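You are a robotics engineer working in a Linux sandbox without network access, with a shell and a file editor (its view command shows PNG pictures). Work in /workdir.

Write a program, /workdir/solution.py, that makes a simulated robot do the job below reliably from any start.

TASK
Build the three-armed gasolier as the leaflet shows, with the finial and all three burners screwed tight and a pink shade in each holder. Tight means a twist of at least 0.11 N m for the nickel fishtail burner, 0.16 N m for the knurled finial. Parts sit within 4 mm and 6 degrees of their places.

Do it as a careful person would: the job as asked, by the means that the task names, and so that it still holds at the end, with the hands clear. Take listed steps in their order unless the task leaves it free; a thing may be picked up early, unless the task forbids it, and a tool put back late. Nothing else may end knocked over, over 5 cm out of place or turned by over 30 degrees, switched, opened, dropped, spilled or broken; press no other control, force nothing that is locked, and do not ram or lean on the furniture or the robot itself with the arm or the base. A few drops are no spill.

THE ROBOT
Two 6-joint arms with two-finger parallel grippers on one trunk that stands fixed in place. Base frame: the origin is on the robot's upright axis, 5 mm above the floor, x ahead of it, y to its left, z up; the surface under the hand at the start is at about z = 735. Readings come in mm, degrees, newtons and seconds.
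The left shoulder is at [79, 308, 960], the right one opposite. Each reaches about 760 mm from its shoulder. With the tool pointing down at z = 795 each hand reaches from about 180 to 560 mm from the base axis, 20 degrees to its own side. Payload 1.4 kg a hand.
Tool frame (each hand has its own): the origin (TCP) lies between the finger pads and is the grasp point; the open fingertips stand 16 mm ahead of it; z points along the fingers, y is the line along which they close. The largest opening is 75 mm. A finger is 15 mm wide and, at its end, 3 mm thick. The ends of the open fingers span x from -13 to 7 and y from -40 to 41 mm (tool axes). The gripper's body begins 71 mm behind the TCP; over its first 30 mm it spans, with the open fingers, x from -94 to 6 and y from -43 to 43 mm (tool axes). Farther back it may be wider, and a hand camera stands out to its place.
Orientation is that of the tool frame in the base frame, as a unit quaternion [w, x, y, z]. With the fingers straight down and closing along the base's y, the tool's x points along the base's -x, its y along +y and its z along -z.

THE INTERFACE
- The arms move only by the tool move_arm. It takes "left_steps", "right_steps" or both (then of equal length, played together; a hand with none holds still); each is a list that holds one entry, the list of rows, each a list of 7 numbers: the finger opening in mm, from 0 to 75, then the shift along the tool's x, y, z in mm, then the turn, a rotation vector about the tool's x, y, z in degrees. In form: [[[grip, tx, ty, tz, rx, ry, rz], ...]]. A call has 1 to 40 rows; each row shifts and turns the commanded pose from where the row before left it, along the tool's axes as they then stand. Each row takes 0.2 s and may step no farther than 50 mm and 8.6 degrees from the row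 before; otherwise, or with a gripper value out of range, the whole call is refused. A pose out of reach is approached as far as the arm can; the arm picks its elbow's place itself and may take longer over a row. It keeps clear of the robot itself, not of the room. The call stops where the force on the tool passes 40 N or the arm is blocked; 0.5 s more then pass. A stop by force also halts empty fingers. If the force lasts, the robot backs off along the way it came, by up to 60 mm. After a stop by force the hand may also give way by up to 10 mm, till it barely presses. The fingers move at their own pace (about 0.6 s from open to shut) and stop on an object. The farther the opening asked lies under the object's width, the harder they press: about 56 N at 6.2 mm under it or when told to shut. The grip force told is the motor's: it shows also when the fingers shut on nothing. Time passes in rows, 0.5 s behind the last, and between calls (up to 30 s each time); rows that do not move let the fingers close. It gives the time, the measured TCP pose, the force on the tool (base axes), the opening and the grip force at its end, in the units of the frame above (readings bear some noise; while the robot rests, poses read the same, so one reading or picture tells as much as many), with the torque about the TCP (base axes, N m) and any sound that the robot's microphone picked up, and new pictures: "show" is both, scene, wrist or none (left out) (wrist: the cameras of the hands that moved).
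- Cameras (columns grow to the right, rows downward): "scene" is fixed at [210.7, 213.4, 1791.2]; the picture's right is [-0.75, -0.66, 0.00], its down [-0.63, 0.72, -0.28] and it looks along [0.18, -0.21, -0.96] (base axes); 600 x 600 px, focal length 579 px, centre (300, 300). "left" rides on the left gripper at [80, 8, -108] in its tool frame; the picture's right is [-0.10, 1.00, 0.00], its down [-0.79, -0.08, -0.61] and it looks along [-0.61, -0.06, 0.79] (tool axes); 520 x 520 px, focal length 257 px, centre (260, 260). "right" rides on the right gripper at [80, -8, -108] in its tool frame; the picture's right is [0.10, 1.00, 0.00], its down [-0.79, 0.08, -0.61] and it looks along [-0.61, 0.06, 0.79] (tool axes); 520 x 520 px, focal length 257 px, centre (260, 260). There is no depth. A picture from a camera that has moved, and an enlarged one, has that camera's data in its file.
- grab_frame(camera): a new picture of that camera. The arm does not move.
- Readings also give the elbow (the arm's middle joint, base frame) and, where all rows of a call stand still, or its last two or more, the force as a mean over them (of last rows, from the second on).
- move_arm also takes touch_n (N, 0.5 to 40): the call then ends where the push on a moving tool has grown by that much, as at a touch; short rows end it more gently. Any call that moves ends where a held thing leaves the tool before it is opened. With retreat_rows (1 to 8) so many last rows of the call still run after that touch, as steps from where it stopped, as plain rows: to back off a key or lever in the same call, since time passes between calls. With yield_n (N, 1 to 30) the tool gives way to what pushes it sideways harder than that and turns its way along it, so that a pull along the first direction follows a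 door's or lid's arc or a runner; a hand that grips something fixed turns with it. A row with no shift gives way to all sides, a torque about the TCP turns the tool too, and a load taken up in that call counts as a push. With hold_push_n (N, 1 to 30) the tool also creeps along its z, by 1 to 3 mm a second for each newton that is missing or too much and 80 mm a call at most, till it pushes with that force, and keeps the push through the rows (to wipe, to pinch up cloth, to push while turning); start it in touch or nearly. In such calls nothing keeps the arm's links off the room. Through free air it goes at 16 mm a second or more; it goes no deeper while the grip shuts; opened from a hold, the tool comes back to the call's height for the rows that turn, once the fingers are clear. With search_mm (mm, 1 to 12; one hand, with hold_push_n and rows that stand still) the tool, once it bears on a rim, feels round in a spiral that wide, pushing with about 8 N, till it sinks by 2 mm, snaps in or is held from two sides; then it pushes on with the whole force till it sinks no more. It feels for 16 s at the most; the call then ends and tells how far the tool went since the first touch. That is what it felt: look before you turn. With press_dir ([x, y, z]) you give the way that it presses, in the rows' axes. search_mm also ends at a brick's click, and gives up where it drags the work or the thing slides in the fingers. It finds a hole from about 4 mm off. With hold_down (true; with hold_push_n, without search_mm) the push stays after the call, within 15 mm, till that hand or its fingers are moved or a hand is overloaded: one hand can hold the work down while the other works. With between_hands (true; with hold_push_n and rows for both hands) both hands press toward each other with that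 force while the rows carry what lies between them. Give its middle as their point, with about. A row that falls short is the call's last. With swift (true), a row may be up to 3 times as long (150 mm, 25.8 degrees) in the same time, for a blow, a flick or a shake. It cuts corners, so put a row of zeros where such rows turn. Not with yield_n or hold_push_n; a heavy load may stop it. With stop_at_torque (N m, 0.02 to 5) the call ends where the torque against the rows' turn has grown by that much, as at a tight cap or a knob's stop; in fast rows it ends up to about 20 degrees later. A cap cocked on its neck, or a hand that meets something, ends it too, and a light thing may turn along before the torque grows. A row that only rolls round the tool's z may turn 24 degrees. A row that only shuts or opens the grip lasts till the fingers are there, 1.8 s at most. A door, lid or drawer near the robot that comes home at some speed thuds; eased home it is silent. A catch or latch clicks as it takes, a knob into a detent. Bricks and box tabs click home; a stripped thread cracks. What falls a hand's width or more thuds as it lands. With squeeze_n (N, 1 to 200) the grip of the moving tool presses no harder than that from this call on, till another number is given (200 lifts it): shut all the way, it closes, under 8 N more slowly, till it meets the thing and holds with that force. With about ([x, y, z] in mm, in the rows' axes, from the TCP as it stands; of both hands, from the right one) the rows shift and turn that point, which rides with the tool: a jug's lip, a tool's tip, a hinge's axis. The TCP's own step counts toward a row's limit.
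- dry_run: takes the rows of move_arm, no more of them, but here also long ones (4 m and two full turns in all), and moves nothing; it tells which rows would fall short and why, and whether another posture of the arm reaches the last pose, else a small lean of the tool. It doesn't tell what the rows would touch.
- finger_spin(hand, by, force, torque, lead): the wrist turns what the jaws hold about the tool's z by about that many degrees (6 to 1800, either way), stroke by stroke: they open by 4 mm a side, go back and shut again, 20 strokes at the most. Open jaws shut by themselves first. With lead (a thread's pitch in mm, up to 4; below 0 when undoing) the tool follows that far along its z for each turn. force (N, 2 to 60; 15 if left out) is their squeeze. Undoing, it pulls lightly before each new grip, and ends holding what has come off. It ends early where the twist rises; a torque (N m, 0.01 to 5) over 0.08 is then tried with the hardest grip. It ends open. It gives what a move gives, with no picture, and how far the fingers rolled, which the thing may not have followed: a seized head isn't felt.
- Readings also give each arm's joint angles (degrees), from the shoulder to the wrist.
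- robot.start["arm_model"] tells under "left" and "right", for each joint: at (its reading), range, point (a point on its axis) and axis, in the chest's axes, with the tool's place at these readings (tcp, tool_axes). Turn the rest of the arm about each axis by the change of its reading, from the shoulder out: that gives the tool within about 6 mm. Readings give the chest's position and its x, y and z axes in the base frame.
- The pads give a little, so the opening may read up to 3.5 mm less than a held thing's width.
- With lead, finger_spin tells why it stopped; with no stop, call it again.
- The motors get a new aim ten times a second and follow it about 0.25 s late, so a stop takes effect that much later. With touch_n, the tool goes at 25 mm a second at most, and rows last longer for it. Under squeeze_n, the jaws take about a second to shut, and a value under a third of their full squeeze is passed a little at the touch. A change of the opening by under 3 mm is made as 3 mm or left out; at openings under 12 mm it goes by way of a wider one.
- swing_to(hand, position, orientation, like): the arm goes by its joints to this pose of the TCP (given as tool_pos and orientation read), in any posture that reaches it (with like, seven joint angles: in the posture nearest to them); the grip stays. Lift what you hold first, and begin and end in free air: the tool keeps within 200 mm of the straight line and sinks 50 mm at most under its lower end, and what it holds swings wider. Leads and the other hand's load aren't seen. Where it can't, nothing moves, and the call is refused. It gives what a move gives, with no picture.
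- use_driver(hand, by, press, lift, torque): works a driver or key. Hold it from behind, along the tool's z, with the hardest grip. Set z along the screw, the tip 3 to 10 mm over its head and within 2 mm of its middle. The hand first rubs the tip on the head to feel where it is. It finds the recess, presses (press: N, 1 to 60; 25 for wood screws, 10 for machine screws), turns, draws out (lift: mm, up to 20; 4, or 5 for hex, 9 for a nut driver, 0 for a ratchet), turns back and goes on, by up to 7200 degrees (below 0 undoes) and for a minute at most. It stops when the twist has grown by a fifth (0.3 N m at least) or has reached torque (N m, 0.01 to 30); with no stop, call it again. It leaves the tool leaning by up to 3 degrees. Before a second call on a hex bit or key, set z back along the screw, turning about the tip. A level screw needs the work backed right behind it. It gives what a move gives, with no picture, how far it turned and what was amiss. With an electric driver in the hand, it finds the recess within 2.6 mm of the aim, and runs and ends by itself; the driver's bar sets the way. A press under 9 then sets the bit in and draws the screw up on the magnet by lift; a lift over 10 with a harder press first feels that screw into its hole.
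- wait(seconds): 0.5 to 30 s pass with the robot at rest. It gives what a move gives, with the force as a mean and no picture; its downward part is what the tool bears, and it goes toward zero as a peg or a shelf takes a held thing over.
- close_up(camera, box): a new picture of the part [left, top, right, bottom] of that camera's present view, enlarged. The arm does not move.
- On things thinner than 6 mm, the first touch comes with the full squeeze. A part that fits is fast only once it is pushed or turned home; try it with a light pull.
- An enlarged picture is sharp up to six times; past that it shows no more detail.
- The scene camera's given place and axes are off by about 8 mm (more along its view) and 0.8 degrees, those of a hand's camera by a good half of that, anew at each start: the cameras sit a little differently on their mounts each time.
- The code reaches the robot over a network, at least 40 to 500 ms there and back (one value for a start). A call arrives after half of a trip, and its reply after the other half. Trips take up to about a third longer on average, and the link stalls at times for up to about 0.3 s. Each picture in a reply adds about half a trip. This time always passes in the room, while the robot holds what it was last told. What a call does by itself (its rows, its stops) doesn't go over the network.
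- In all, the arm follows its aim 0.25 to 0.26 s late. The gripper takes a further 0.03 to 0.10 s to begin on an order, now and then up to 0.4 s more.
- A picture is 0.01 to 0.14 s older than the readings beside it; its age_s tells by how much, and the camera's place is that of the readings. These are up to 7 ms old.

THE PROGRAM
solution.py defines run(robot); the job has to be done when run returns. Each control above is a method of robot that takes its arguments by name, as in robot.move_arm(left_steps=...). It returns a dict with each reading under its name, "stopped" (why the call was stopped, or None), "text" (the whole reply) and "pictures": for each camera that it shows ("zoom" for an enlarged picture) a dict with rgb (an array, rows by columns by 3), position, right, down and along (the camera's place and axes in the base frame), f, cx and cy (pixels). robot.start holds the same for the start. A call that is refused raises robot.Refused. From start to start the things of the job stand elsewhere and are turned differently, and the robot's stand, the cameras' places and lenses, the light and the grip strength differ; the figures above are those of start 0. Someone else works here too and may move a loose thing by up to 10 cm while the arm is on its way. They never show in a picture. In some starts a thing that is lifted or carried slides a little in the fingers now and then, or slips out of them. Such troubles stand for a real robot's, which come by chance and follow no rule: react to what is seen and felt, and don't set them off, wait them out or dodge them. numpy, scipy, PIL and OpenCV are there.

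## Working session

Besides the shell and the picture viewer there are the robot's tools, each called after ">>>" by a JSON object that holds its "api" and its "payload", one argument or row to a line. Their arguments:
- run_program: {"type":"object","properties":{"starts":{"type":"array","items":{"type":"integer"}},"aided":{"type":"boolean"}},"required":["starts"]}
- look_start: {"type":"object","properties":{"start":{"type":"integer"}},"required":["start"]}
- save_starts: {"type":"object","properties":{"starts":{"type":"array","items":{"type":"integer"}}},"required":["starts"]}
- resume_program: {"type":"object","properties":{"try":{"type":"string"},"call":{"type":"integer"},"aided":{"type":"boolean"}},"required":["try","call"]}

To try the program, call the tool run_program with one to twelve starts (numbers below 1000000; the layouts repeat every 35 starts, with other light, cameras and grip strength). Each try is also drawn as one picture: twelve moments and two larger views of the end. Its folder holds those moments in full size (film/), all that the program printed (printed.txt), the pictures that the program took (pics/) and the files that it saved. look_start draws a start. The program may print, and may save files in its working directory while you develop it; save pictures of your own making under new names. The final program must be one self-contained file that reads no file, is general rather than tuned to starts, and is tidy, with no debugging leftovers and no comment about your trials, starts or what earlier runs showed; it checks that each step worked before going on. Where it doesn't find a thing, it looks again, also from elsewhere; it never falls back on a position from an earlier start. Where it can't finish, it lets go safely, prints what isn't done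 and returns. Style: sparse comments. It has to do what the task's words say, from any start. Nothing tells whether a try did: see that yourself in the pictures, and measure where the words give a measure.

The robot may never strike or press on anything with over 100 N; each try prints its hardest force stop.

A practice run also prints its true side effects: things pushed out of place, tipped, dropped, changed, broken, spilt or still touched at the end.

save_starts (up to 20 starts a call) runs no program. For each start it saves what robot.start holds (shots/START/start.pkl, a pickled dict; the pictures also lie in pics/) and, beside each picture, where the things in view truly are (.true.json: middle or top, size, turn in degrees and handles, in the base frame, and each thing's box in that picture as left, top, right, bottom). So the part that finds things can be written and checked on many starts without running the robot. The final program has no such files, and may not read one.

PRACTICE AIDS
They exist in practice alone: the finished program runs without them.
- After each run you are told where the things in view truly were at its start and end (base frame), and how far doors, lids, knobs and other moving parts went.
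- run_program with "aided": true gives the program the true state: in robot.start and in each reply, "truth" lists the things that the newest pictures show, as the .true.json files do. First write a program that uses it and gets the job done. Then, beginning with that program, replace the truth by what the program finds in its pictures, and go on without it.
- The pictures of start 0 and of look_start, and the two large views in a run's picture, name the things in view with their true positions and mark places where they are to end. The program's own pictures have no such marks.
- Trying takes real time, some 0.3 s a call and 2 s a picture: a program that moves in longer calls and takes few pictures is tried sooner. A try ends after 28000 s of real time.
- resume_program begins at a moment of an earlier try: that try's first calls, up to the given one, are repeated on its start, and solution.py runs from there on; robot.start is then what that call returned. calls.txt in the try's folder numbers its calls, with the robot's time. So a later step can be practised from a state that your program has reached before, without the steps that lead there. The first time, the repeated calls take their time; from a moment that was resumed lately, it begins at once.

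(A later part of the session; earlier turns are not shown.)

View /workdir/tmp/m.png

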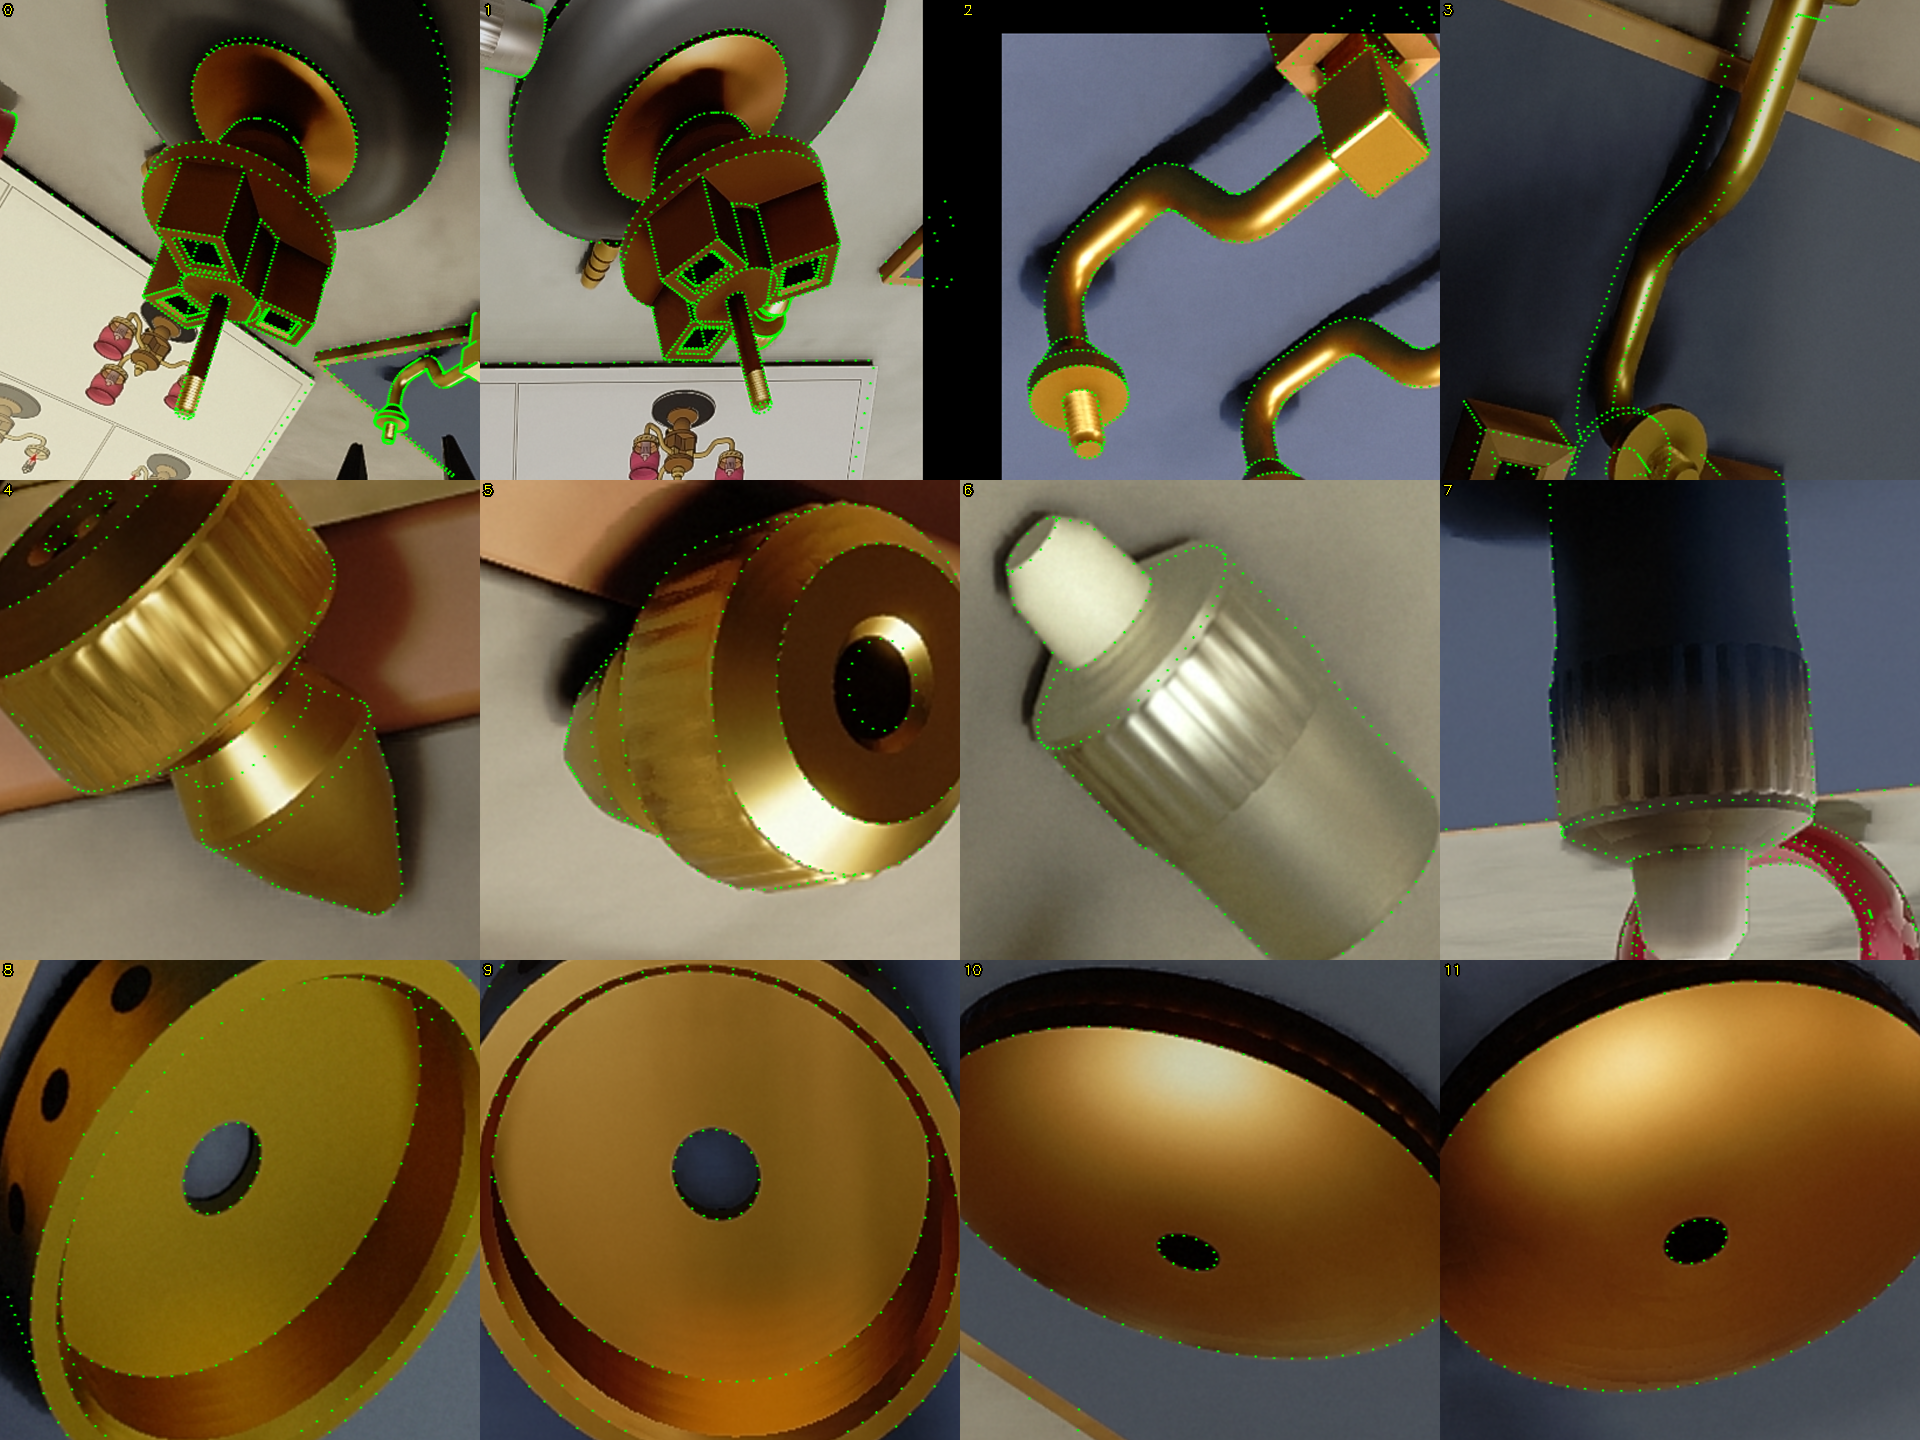

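```bash
cd /workdir && ls -la . src runs | head -100 && cat src/kin.py
```

```text
.:
total 92
drwxr-xr-x  8 agent agent  4096 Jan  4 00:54 .
drwxr-xr-x 22 root  root   4096 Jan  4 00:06 ..
-rw-r--r--  1 agent agent  2536 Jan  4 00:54 fitpar.py
-rw-r--r--  1 agent agent  4251 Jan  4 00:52 fitrun.py
-rw-r--r--  1 agent agent   772 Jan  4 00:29 mont.py
-rw-r--r--  1 agent agent  7920 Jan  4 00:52 off.py
-rw-r--r--  1 agent agent  2033 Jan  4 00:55 par.json
drwxr-xr-x  2 agent agent  4096 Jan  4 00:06 pics
drwxr-xr-x 14 agent agent  4096 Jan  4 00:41 runs
drwxr-xr-x 41 agent agent  4096 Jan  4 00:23 shots
-rw-r--r--  1 agent agent  1017 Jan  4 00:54 showfit.py
-rw-r--r--  1 agent agent 22829 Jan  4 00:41 solution.py
drwxr-xr-x  2 agent agent  4096 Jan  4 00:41 src
drwxr-xr-x  3 agent agent  4096 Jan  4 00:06 start0
drwxr-xr-x  2 agent agent  4096 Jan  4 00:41 tmp

runs:
total 88
drwxr-xr-x 14 agent agent  4096 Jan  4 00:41 .
drwxr-xr-x  8 agent agent  4096 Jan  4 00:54 ..
drwxr-xr-x  4 agent agent  4096 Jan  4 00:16 003_start0
drwxr-xr-x  4 agent agent  4096 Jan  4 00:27 005_start0
drwxr-xr-x  4 agent agent  4096 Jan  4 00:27 005_start2
drwxr-xr-x  4 agent agent  4096 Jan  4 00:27 005_start4
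drwxr-xr-x  4 agent agent  4096 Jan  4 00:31 006_start10
drwxr-xr-x  4 agent agent  4096 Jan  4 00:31 006_start31
drwxr-xr-x  4 agent agent  4096 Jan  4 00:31 006_start5
drwxr-xr-x  4 agent agent  4096 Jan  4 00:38 007_start2
drwxr-xr-x  4 agent agent 12288 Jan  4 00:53 008_start35
drwxr-xr-x  4 agent agent 12288 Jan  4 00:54 008_start38
drwxr-xr-x  4 agent agent 12288 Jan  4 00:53 008_start40
drwxr-xr-x  4 agent agent 12288 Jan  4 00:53 008_start45

src:
total 48
drwxr-xr-x 2 agent agent 4096 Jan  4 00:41 .
drwxr-xr-x 8 agent agent 4096 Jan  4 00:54 ..
-rw-r--r-- 1 agent agent 3089 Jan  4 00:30 dev0.py
-rw-r--r-- 1 agent agent 1241 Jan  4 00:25 e1.py
-rw-r--r-- 1 agent agent  432 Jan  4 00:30 e2.py
-rw-r--r-- 1 agent agent 1331 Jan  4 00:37 e3.py
-rw-r--r-- 1 agent agent 3887 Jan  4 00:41 e4.py
-rw-r--r-- 1 agent agent 4032 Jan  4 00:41 kin.py
-rw-r--r-- 1 agent agent 3342 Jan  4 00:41 parts0.py
-rw-r--r-- 1 agent agent 8479 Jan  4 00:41 shapes.py
import numpy as np
from scipy.spatial.transform import Rotation

HANDS = ('left', 'right')
SIDE = {'left': 1.0, 'right': -1.0}
UP = np.array([0.0, 0.0, 1.0])
Q_LOW = np.array([-148.0, -88.0, 2.0, -88.0, 2.0, -118.0])
Q_HIGH = np.array([148.0, 118.0, 175.0, 88.0, 178.0, 118.0])
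UPPER_ARM, FOREARM, WRIST_LINK, FOREARM_BEND = 264.0, 252.25, 74.0, 13.76
WRIST_IN_TOOL = np.array([-44.0, 0.0, -166.3])


def unit(v):
    v = np.asarray(v, float)
    return v / (np.linalg.norm(v, axis=-1, keepdims=True) + 1e-12)


def rot(vec_deg):
    return Rotation.from_rotvec(np.radians(vec_deg)).as_matrix()


def rotvec(R):
    return np.degrees(Rotation.from_matrix(R).as_rotvec())


def pose(R=None, p=(0, 0, 0)):
    T = np.eye(4)
    if R is not None:
        T[:3, :3] = R
    T[:3, 3] = p
    return T


def inv(T):
    return pose(T[:3, :3].T, -T[:3, :3].T @ T[:3, 3])


def apply(T, points):
    points = np.asarray(points, float)
    if T.ndim == 2:
        return points @ T[:3, :3].T + T[:3, 3]
    return points @ T[:, :3, :3].transpose(0, 2, 1) + T[:, None, :3, 3]


def wrap(a):
    return (a + 180.0) % 360.0 - 180.0


def tool_rotation(heading, pitch=0.0, lean=0.0):
    """Fingers down, body toward heading; pitch swings the fingertips toward heading."""
    return rot([0, 0, heading]) @ rot([lean, 0, 0]) @ rot([0, -pitch, 0]) @ np.diag([-1.0, 1.0, -1.0])


def arm_frames(hand, q):
    """Joint points, joint axes and the tool's pose, for one set of joint angles or many."""
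    s = SIDE[hand]
    q = np.moveaxis(np.radians(q), -1, 0)[..., None]
    out = np.cos(q[0]) * [1, 0, 0] - s * np.sin(q[0]) * [0, 1, 0]
    side = out[..., [1, 0, 2]] * [-1, 1, 0]
    link = lambda angle: out * np.sin(angle) + UP * np.cos(angle)
    base = [60.0, 300.0 * s, 960.0] + 0 * out
    shoulder = base + 20.0 * out
    elbow = shoulder + UPPER_ARM * link(q[1])
    knuckle = elbow + FOREARM * link(q[1] + q[2] - np.radians(FOREARM_BEND))
    down, ahead = link(q[1] + q[2] + q[3]), link(q[1] + q[2] + q[3] - np.pi / 2)
    wrist = knuckle + WRIST_LINK * down
    b, c = s * (q[4] - np.pi / 2), -s * q[5]
    z, y = down * np.cos(b) + side * np.sin(b), side * np.cos(b) - down * np.sin(b)
    T = np.zeros(out.shape[:-1] + (4, 4))
    T[..., :3, :3] = np.stack([y * np.sin(c) - ahead * np.cos(c), y * np.cos(c) + ahead * np.sin(c), z], -1)
    T[..., :3, 3], T[..., 3, 3] = wrist - T[..., :3, :3] @ WRIST_IN_TOOL, 1.0
    points = np.stack([base, shoulder, elbow, knuckle, wrist, wrist], -2)
    return points, np.stack([0 * out - s * UP, side, side, side, s * ahead, -s * z], -2), T


def joints_for(hand, T):
    """Joint angles (elbow up) for one tool pose or many, and the degrees left to the nearest limit."""
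    s = SIDE[hand]
    R, deg = T[..., :3, :3], np.degrees
    w = T[..., :3, 3] + R @ WRIST_IN_TOOL - [60.0, 300.0 * s, 960.0]
    a = np.arctan2(w[..., 1], w[..., 0])
    ca, sa = np.cos(a), np.sin(a)
    outward = R[..., 0, :] * ca[..., None] + R[..., 1, :] * sa[..., None]
    across = R[..., 1, 2] * ca - R[..., 0, 2] * sa
    pitch = np.arctan2(outward[..., 2], R[..., 2, 2]) % (2 * np.pi)
    ahead = R[..., 2, :] * np.sin(pitch)[..., None] - outward * np.cos(pitch)[..., None]
    roll = np.arctan2(ahead[..., 1], -ahead[..., 0])
    radius = np.hypot(w[..., 0], w[..., 1])
    r = radius - 20.0 - WRIST_LINK * np.sin(pitch)
    h = w[..., 2] - WRIST_LINK * np.cos(pitch)
    cos_bend = (r * r + h * h - UPPER_ARM ** 2 - FOREARM ** 2) / (2 * UPPER_ARM * FOREARM)
    bend = np.arccos(np.clip(cos_bend, -1, 1))
    q1 = deg(np.arctan2(r, h) - np.arctan2(FOREARM * np.sin(bend), UPPER_ARM + FOREARM * np.cos(bend)))
    q2 = deg(bend) + FOREARM_BEND
    q = np.stack([-s * deg(a), q1, q2, wrap(deg(pitch) - q1 - q2),
                  90 + s * deg(np.arcsin(np.clip(across, -1, 1))), -s * deg(roll)], -1)
    margin = np.minimum(q - Q_LOW, Q_HIGH - q).min(-1)
    margin = np.minimum(margin, np.where(cos_bend < 1, (deg(bend) - 12) / 2, -6 - 100 * (cos_bend - 1)))
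    return q, np.minimum(margin, (radius - 60) / 5)
```

```bash
cd /workdir && cat src/shapes.py src/parts0.py && cat par.json
```

```text
import cv2
from scipy.spatial import ConvexHull


def along(a, b, spacing):
    a, b = np.asarray(a, float), np.asarray(b, float)
    n = int(round(np.linalg.norm(b - a) / spacing))
    return a + (b - a) * (np.arange(n)[:, None] + 0.5) / max(n, 1)


class FlatField:
    """Signed distance to a polygon, or distance to a line, as a table."""
    CELL = 0.125

    def __init__(self, points, filled):
        self.low = points.min(0) - 12
        self.size = ((points.max(0) + 12 - self.low) / self.CELL).astype(int)
        image = np.ones(self.size[::-1], np.uint8)
        line = [np.round((points - self.low) / self.CELL * 16).astype(np.int32)]
        if filled:
            cv2.fillPoly(image, line, 0, shift=4)
        else:
            cv2.polylines(image, line, False, 0, shift=4)
        self.table = (cv2.distanceTransform(image, cv2.DIST_L2, 0)
                      - cv2.distanceTransform(1 - image, cv2.DIST_L2, 0) + 1.0 - image) * self.CELL

    def __call__(self, a, b):
        a, b = (a - self.low[0]) / self.CELL, (b - self.low[1]) / self.CELL
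        i, j = np.clip(a, 0, self.size[0] - 1), np.clip(b, 0, self.size[1] - 1)
        return self.table[(j + 0.5).astype(int), (i + 0.5).astype(int)] + self.CELL * np.hypot(a - i, b - j)


class Solid:
    """Creases are rows of: point, tangent, the two faces' normals, sharp, convex."""
    creases = np.zeros((0, 14))

    def edges(self, eye):
        c = self.creases
        sight = unit(eye - c[:, :3])
        a, b = (sight * c[:, 6:9]).sum(1), (sight * c[:, 9:12]).sum(1)
        outline = (a * b < 0) & (c[:, 13] > 0)
        keep = outline | ((c[:, 12] > 0) & (a > 0.05) & (b > 0.05))
        return np.column_stack([c[:, :6], unit(c[:, 6:9] + c[:, 9:12]), outline])[keep]


class Lathe(Solid):
    """A profile of (radius, height) pairs, running outward and up the outside, turned about the upright."""

    def __init__(self, profile, x=0.0, spacing=1.2):
        self.profile = p = np.array(profile, float).reshape(-1, 2)
        self.centre = np.array([x, 0.0, 0.0])
        self.field = FlatField(np.where(p[:, :1] > 0, p, p - [6, 0]), True)
        way = unit(np.roll(p, -1, 0) - p)
        normal = way[:, ::-1] * [1, -1]
        creases, flanks = [], []
        for i, (r, z) in enumerate(p):
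            after = p[(i + 1) % len(p)]
            if normal[i, 0] > 0.05:
                flanks += [[*s, *normal[i]] for s in along(p[i], after, spacing)]
            if r > 0:
                n = int(2 * np.pi * r / (spacing * max(1.0, r / 12) ** 0.6))
                a = np.arange(n) * 2 * np.pi / n
                out = np.column_stack([np.cos(a), np.sin(a), 0 * a])
                turn = way[i - 1, 0] * way[i, 1] - way[i - 1, 1] * way[i, 0]
                creases.append(np.column_stack(
                    [self.centre + r * out + z * UP, np.cross(UP, out)]
                    + [normal[k, 0] * out + normal[k, 1] * UP for k in (i - 1, i)]
                    + [np.full(n, way[i - 1] @ way[i] < 0.84), np.full(n, turn > 0)]))
        self.creases, self.flanks = np.vstack(creases), np.array(flanks)
        self.corners = self.creases[:, :3]

    def distance(self, x):
        return self.field(np.hypot(x[..., 0] - self.centre[0], x[..., 1]), x[..., 2])

    def edges(self, eye):
        e = eye - self.centre
        r, z, nr, nz = self.flanks.T
        cos = (nr * r + nz * (z - e[2])) / (nr * np.hypot(e[0], e[1]) + 1e-9)
        seen = np.abs(cos) < 0.999
        r, z, nr, nz = np.tile(self.flanks[seen], (2, 1)).T[..., None]
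        a = np.arctan2(e[1], e[0]) + np.r_[np.arccos(cos[seen]), -np.arccos(cos[seen])]
        out = np.column_stack([np.cos(a), np.sin(a), 0 * a])
        flanks = np.column_stack([self.centre + r * out + z * UP, nr * UP - nz * out, nr * out + nz * UP, 1 + 0 * a])
        return np.vstack([super().edges(eye), flanks])


class Hull(Solid):
    """The convex hull of some points; hollow makes it a recess in the shape's other solids."""

    def __init__(self, points, spacing=1.2, hollow=False):
        self.corners, self.hollow = np.array(points, float), hollow
        hull = ConvexHull(self.corners)
        self.planes = np.unique(hull.equations.round(5), axis=0)
        normals, creases = hull.equations[:, :3] * (-1 if hollow else 1), []
        for i, others in enumerate(hull.neighbors):
            for j in others[others > i]:
                if normals[i] @ normals[j] < 0.9999:
                    a, b = self.corners[np.intersect1d(hull.simplices[i], hull.simplices[j])]
                    pair = [UP if hollow and normals[k, 2] < -0.99 else normals[k] for k in (i, j)]
                    convex = not hollow or min(normals[i, 2], normals[j, 2]) < -0.99
                    creases += [[*s, *unit(b - a), *pair[0], *pair[1], pair[0] @ pair[1] < 0.84, convex]
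                                for s in along(a, b, spacing)]
        self.creases = np.array(creases).reshape(-1, 14)

    def distance(self, x):
        return (self.planes[:, :3] @ x.reshape(-1, 3).T + self.planes[:, 3:]).max(0).reshape(x.shape[:-1])


class Tube(Solid):
    """A round tube along a line of (x, z) pairs."""

    def __init__(self, line, radius):
        line, self.radius = np.array(line, float).reshape(-1, 2), radius
        self.field = FlatField(line, False)
        self.middle = np.insert(np.vstack([along(a, b, 1.5) for a, b in zip(line, line[1:])]), 1, 0, 1)
        self.way = unit(np.gradient(self.middle, axis=0))
        self.corners = np.vstack([self.middle + radius * d for d in np.vstack([np.eye(3), -np.eye(3)])])

    def distance(self, x):
        return np.hypot(self.field(x[..., 0], x[..., 2]), x[..., 1]) - self.radius

    def edges(self, eye):
        out = np.cross(self.way, unit(eye - self.middle))
        keep = np.linalg.norm(out, axis=1) > 0.3
        return np.vstack([np.column_stack([self.middle + self.radius * n, self.way, n, keep])[keep]
                          for n in (unit(out), -unit(out))])


def slab(*levels, T=np.eye(4)):
    """Corners of rectangles given as (half x, half y, z)."""
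    return apply(T, [(i * x, j * y, z) for x, y, z in levels for i in (-1, 1) for j in (-1, 1)])


class Shape:
    def __init__(self, solids, marks=()):
        self.solids = [s for s in solids if not getattr(s, 'hollow', False)]
        self.hollows = [s for s in solids if s not in self.solids]
        self.marks = np.array(marks, float)
        corners = np.vstack([s.corners for s in self.solids])
        self.corners = corners[ConvexHull(corners).vertices]
        self.low, self.high = corners.min(0), corners.max(0)
        self.middle = (self.low + self.high) / 2
        self.radius = np.linalg.norm(corners - self.middle, axis=1).max()

    def distance(self, x):
        d = np.min([s.distance(x) for s in self.solids], 0)
        for s in self.hollows:
            d = np.maximum(d, -np.minimum(s.distance(x), s.distance(x - UP)))
        return d

    def edges(self, eye):
        """Rows of point, tangent, outward normal and whether it is an outline, as seen from eye."""
        e = np.vstack([s.edges(eye) for s in self.solids + self.hollows])
        return e[self.distance(e[:, :3] + 0.5 * e[:, 6:9]) > 0.1]

    def hit(self, start, way, length):
        """How far each ray runs before it meets the shape; inf where it does not."""
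        start = np.broadcast_to(start, way.shape)
        a, b = (self.low - start) / (way + 1e-12), (self.high - start) / (way + 1e-12)
        t, end = np.maximum(np.minimum(a, b).max(1), 0), np.minimum(np.maximum(a, b).min(1), length)
        found, live = np.full(len(way), np.inf), np.flatnonzero(t < end)
        while len(live):
            steps = t[live, None] + 0.6 * np.arange(1 if len(live) > 2000 else 5)
            d = self.distance(start[live, None] + steps[..., None] * way[live, None])
            met = d.min(1) < 0
            found[live[met]] = t[live[met]]
            t[live] = steps[:, -1] + np.maximum(0.9 * d[:, -1], 0.6)
            live = live[~met & (t[live] < end[live])]
        return found

    def skin(self, spacing):
        """Points spread over the surface."""
        axes = [np.arange(a - 1, b + 2, 2.0) for a, b in zip(self.low, self.high)]
        x = np.stack(np.meshgrid(*axes), -1).reshape(-1, 3)
        x = np.vstack([self.corners] + [s.creases[:, :3] for s in self.solids] + [x])
        x = x[np.abs(self.distance(x) + 0.6) < 1.05]
        return x[np.unique(np.round(x / spacing), axis=0, return_index=True)[1]]
PAR=dict(
 stand=dict(prof=[0,0, 62,0, 62,4, 47,13, 30.5,14.5, 30.5,16.5, 16,22, 10,24, 14.5,28.5, 17,37, 14.5,45.5, 10,50, 24,58, 32.5,59.5, 32.5,65, 13,65, 13,90.5, 3,90.5, 3,132.8, 2,134, 0,134],
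            sock=[21,9.7,65,90.5,6.8,5.4,1.5]),
 arm=dict(prof=[0,29.5, 4.8,29.5, 9,36.5, 11,37.5, 11,42, 4,42, 4,53.3, 2.9,55, 0,55], x=[85.0],
          box=[7.5,23,38,5,1.5,4], tube=[7,31.5, 28,31.5, 33,30.3, 37.5,26.5, 47,13.8, 51,10.3, 56,9, 72,9, 78,10.3, 83,14.5, 85,21, 85,30], tr=[4.4]),
 holder=dict(prof=[4.3,0, 23.5,0, 24.6,1.8, 24.6,13.5, 25.5,15, 23.3,15, 21.7,13.3, 21.7,2.5, 4.3,2.5]),
 cover=dict(prof=[3.3,0, 29,0, 29,7.5, 20,11, 10,13.3, 3.3,14]),
 burner=dict(prof=[0,10, 4,10, 4,0, 8.2,0, 9,1, 9,13.5, 9.6,15.5, 9.6,26.3, 4.4,28.8, 4.1,34.8, 2.2,37, 0,37]),
 finial=dict(prof=[0,10, 3,10, 3,0, 9,0, 12,3, 12,12.5, 5.5,16.5, 5.2,18.5, 7.8,22.5, 5.8,28, 1.5,34, 0,34]),
 shade=dict(prof=[18.3,0, 20,0, 20.8,1, 20.8,13.5, 25,20.5, 28,31, 28,43, 25.8,54, 26,62, 29,68, 26.5,68, 23.5,62, 23.3,54, 25.5,43, 25.5,31, 22.5,20.5, 18.3,13.5]),
 board=dict(box=[145,135,9.4,5]),
 rack=dict(box=[145,135,9.4,5],sock=[-20,70,52,12,27,8.5,5.5,2.5]),
 leaflet=dict(box=[210,186,265,193,150]),
 finger=dict(l0=[16,-4.5,6.5,0,2.5],l1=[-12,-34,6.3,0.5,7],l2=[-42,-72,6,1.2,21],l3=[-52,-94,6,1.4,21]),
)
def build(kind,P=None):
    P=P or PAR[kind.rstrip('-')]
    if kind=='stand':
        c,w,z0,z1,a,b,d=P['sock']; S=[Lathe(P['prof'],spacing=1.5)]
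        for k in range(3):
            T=pose(rot([0,0,120*k]))@pose(None,(c,0,0))
            S+=[Hull(slab((w,w,z0),(w,w,z1),T=T),1.5),Hull(slab((a,a,z1),(b,b,z1-d),T=T),1.5,True),Hull(slab((b,b,z0),(b,b,z1-d),T=T),1.5,True)]
        return Shape(S)
    if kind=='arm':
        w,z0,z1,t,c,t2=P['box']
        return Shape([Lathe(P['prof'],P['x'][0]),Hull(slab((w,w,z0),(w,w,z1))),Hull(slab((t2,t2,0),(t,t,c),(t,t,z0+1))),Tube(P['tube'],P['tr'][0])])
    if kind=='rack':
        x,dx,y,w,h,a,b,d=P['sock']; S=build('board',P).solids
        for k in (-1,0,1):
            T=pose(None,(x+k*dx,y,0)); S+=[Hull(slab((w,w,P['box'][2]),(w,w,h),T=T),2),Hull(slab((a,a,h),(b,b,h-d),T=T),2,True),Hull(slab((b,b,10),(b,b,h-d),T=T),2,True)]
        return Shape(S)
    if kind=='leaflet':
        w,d,h,e,w2=P['box']
        return Shape([Hull([(x+t,s*w,z) for s in(-1,1) for x,z in((0,0),(d,h)) for t in (0,1.5)],8),Hull([(x,s*w2,z) for s in(-1,1) for x,z in((3,0),(e,0),(d*.6+3,h*.6))],1000)])
    if kind.startswith('finger'):
        s=-1 if kind=='finger-' else 1
        L=[[(x,s*y,P[k][0]) for x in P[k][1:3] for y in P[k][3:5]] for k in('l0','l1','l2','l3')]
        return Shape([Hull(L[0]+L[1]),Hull(L[1]+L[2]),Hull(L[2]+L[3]+[(-94,s*y,-40) for y in(1.3,20)]+[(-50,s*y,-25) for y in (1,12)],3)])
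    if kind=='board':
        a,b,h,e=P['box']
        return Shape([Hull(slab((a,b,0),(a,b,h-.4)),8),Hull(slab((a-e,b-e,1),(a-e,b-e,h)),8)])
    return Shape([Lathe(P['prof'],spacing=1.0 if kind in('burner','finial') else 1.3)])
def body_shape(C):
    return Shape([Hull(slab((50,43,-56),(50,43,-75),T=pose(None,(-44,0,0))),4),Lathe([0,-195,29,-195,29,-75,0,-75],-44,4),
      Hull(slab((10,12,-75),(10,12,-101),T=pose(None,(-84,0,0))),4),Hull(slab((11,11,-22),(11,11,-1),T=C),4),
      Hull([(x,y*(x+44)/130+a,-116+b) for x in(-16,80) for y in [C[1,3]] for a in(-4,4) for b in(-4,4)],4)])
{"stand": {"prof": [0, 0, 62.48, 0, 62.089, 4.195, 48.21, 13.655, 29.985, 14.523, 30.19, 17.284, 16.0, 22.0, 10.514, 24.124, 14.592, 29.252, 16.835, 37.136, 14.824, 45.335, 9.783, 50.499, 24.002, 57.997, 31.767, 60.439, 31.96, 66.432, 12.4, 64.823, 12.744, 90.732, 2.76, 90.792, 2.682, 132.681, 1.925, 133.647, 0, 134.0], "sock": [20.006, 9.511, 65.231, 90.641, 6.301, 5.266, 1.477]}, "arm": {"prof": [0, 29.5, 5.066, 29.914, 9.08, 36.048, 10.678, 37.911, 11.031, 42.113, 3.889, 42.671, 3.844, 53.07, 2.954, 55.14, 0, 55.0], "x": [84.696], "box": [7.257, 23.662, 38.403, 4.963, 0.432, 4.667], "tube": [7.001, 31.193, 27.994, 31.503, 32.944, 29.974, 37.252, 26.411, 46.437, 12.891, 50.485, 9.223, 55.723, 7.817, 72.229, 8.007, 78.313, 9.394, 83.679, 14.466, 85.021, 20.516, 84.858, 30.008], "tr": [4.317]}, "holder": {"prof": [4.726, 0, 23.737, 0, 24.372, 2.56, 25.299, 13.673, 25.596, 15.071, 22.863, 15.169, 21.585, 13.043, 21.661, 3.171, 4.222, 3.097]}, "cover": {"prof": [3.3, 0, 29.005, 0, 29.071, 7.948, 20.0, 11.0, 10.0, 13.3, 3.11, 14.256]}, "burner": {"prof": [0, 10.0, 3.841, 10.095, 4.494, 0, 8.553, 0, 8.831, 0.095, 9.16, 12.745, 9.885, 15.709, 9.649, 26.429, 4.52, 28.987, 3.973, 34.827, 2.534, 37.035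, 0, 37.0]}, "finial": {"prof": [0, 10.0, 3.0, 10.0, 2.94, 0, 8.968, 0, 12.006, 2.989, 12.194, 12.585, 5.855, 16.03, 5.192, 18.454, 7.801, 21.962, 5.693, 27.556, 1.442, 34.072, 0, 34.0]}, "shade": {"prof": [18.7, 0, 20.129, 0, 21.03, 0.827, 21.151, 14.117, 25.255, 20.633, 28.339, 32.468, 28.52, 42.634, 25.897, 53.76, 26.241, 62.564, 29.068, 68.21, 26.507, 68.317, 23.937, 61.946, 23.543, 54.056, 25.5, 43.0, 25.5, 31.0, 22.5, 20.5, 18.539, 13.686]}, "board": {"box": [145.113, 134.957, 8.897, 4.934]}, "rack": {"box": [144.532, 134.752, 9.078, 4.756], "sock": [-21.8, 69.53, 50.761, 12.133, 27.098, 8.301, 5.291, 1.465]}, "leaflet": {"box": [210.035, 185.051, 266.061, 193.0, 150.0]}, "finger": {"l0": [16, -4.5, 6.5, 0, 2.5], "l1": [-12, -34, 6.3, 0.5, 7], "l2": [-42, -72, 6, 1.2, 21], "l3": [-52, -94, 6, 1.4, 21]}}
```

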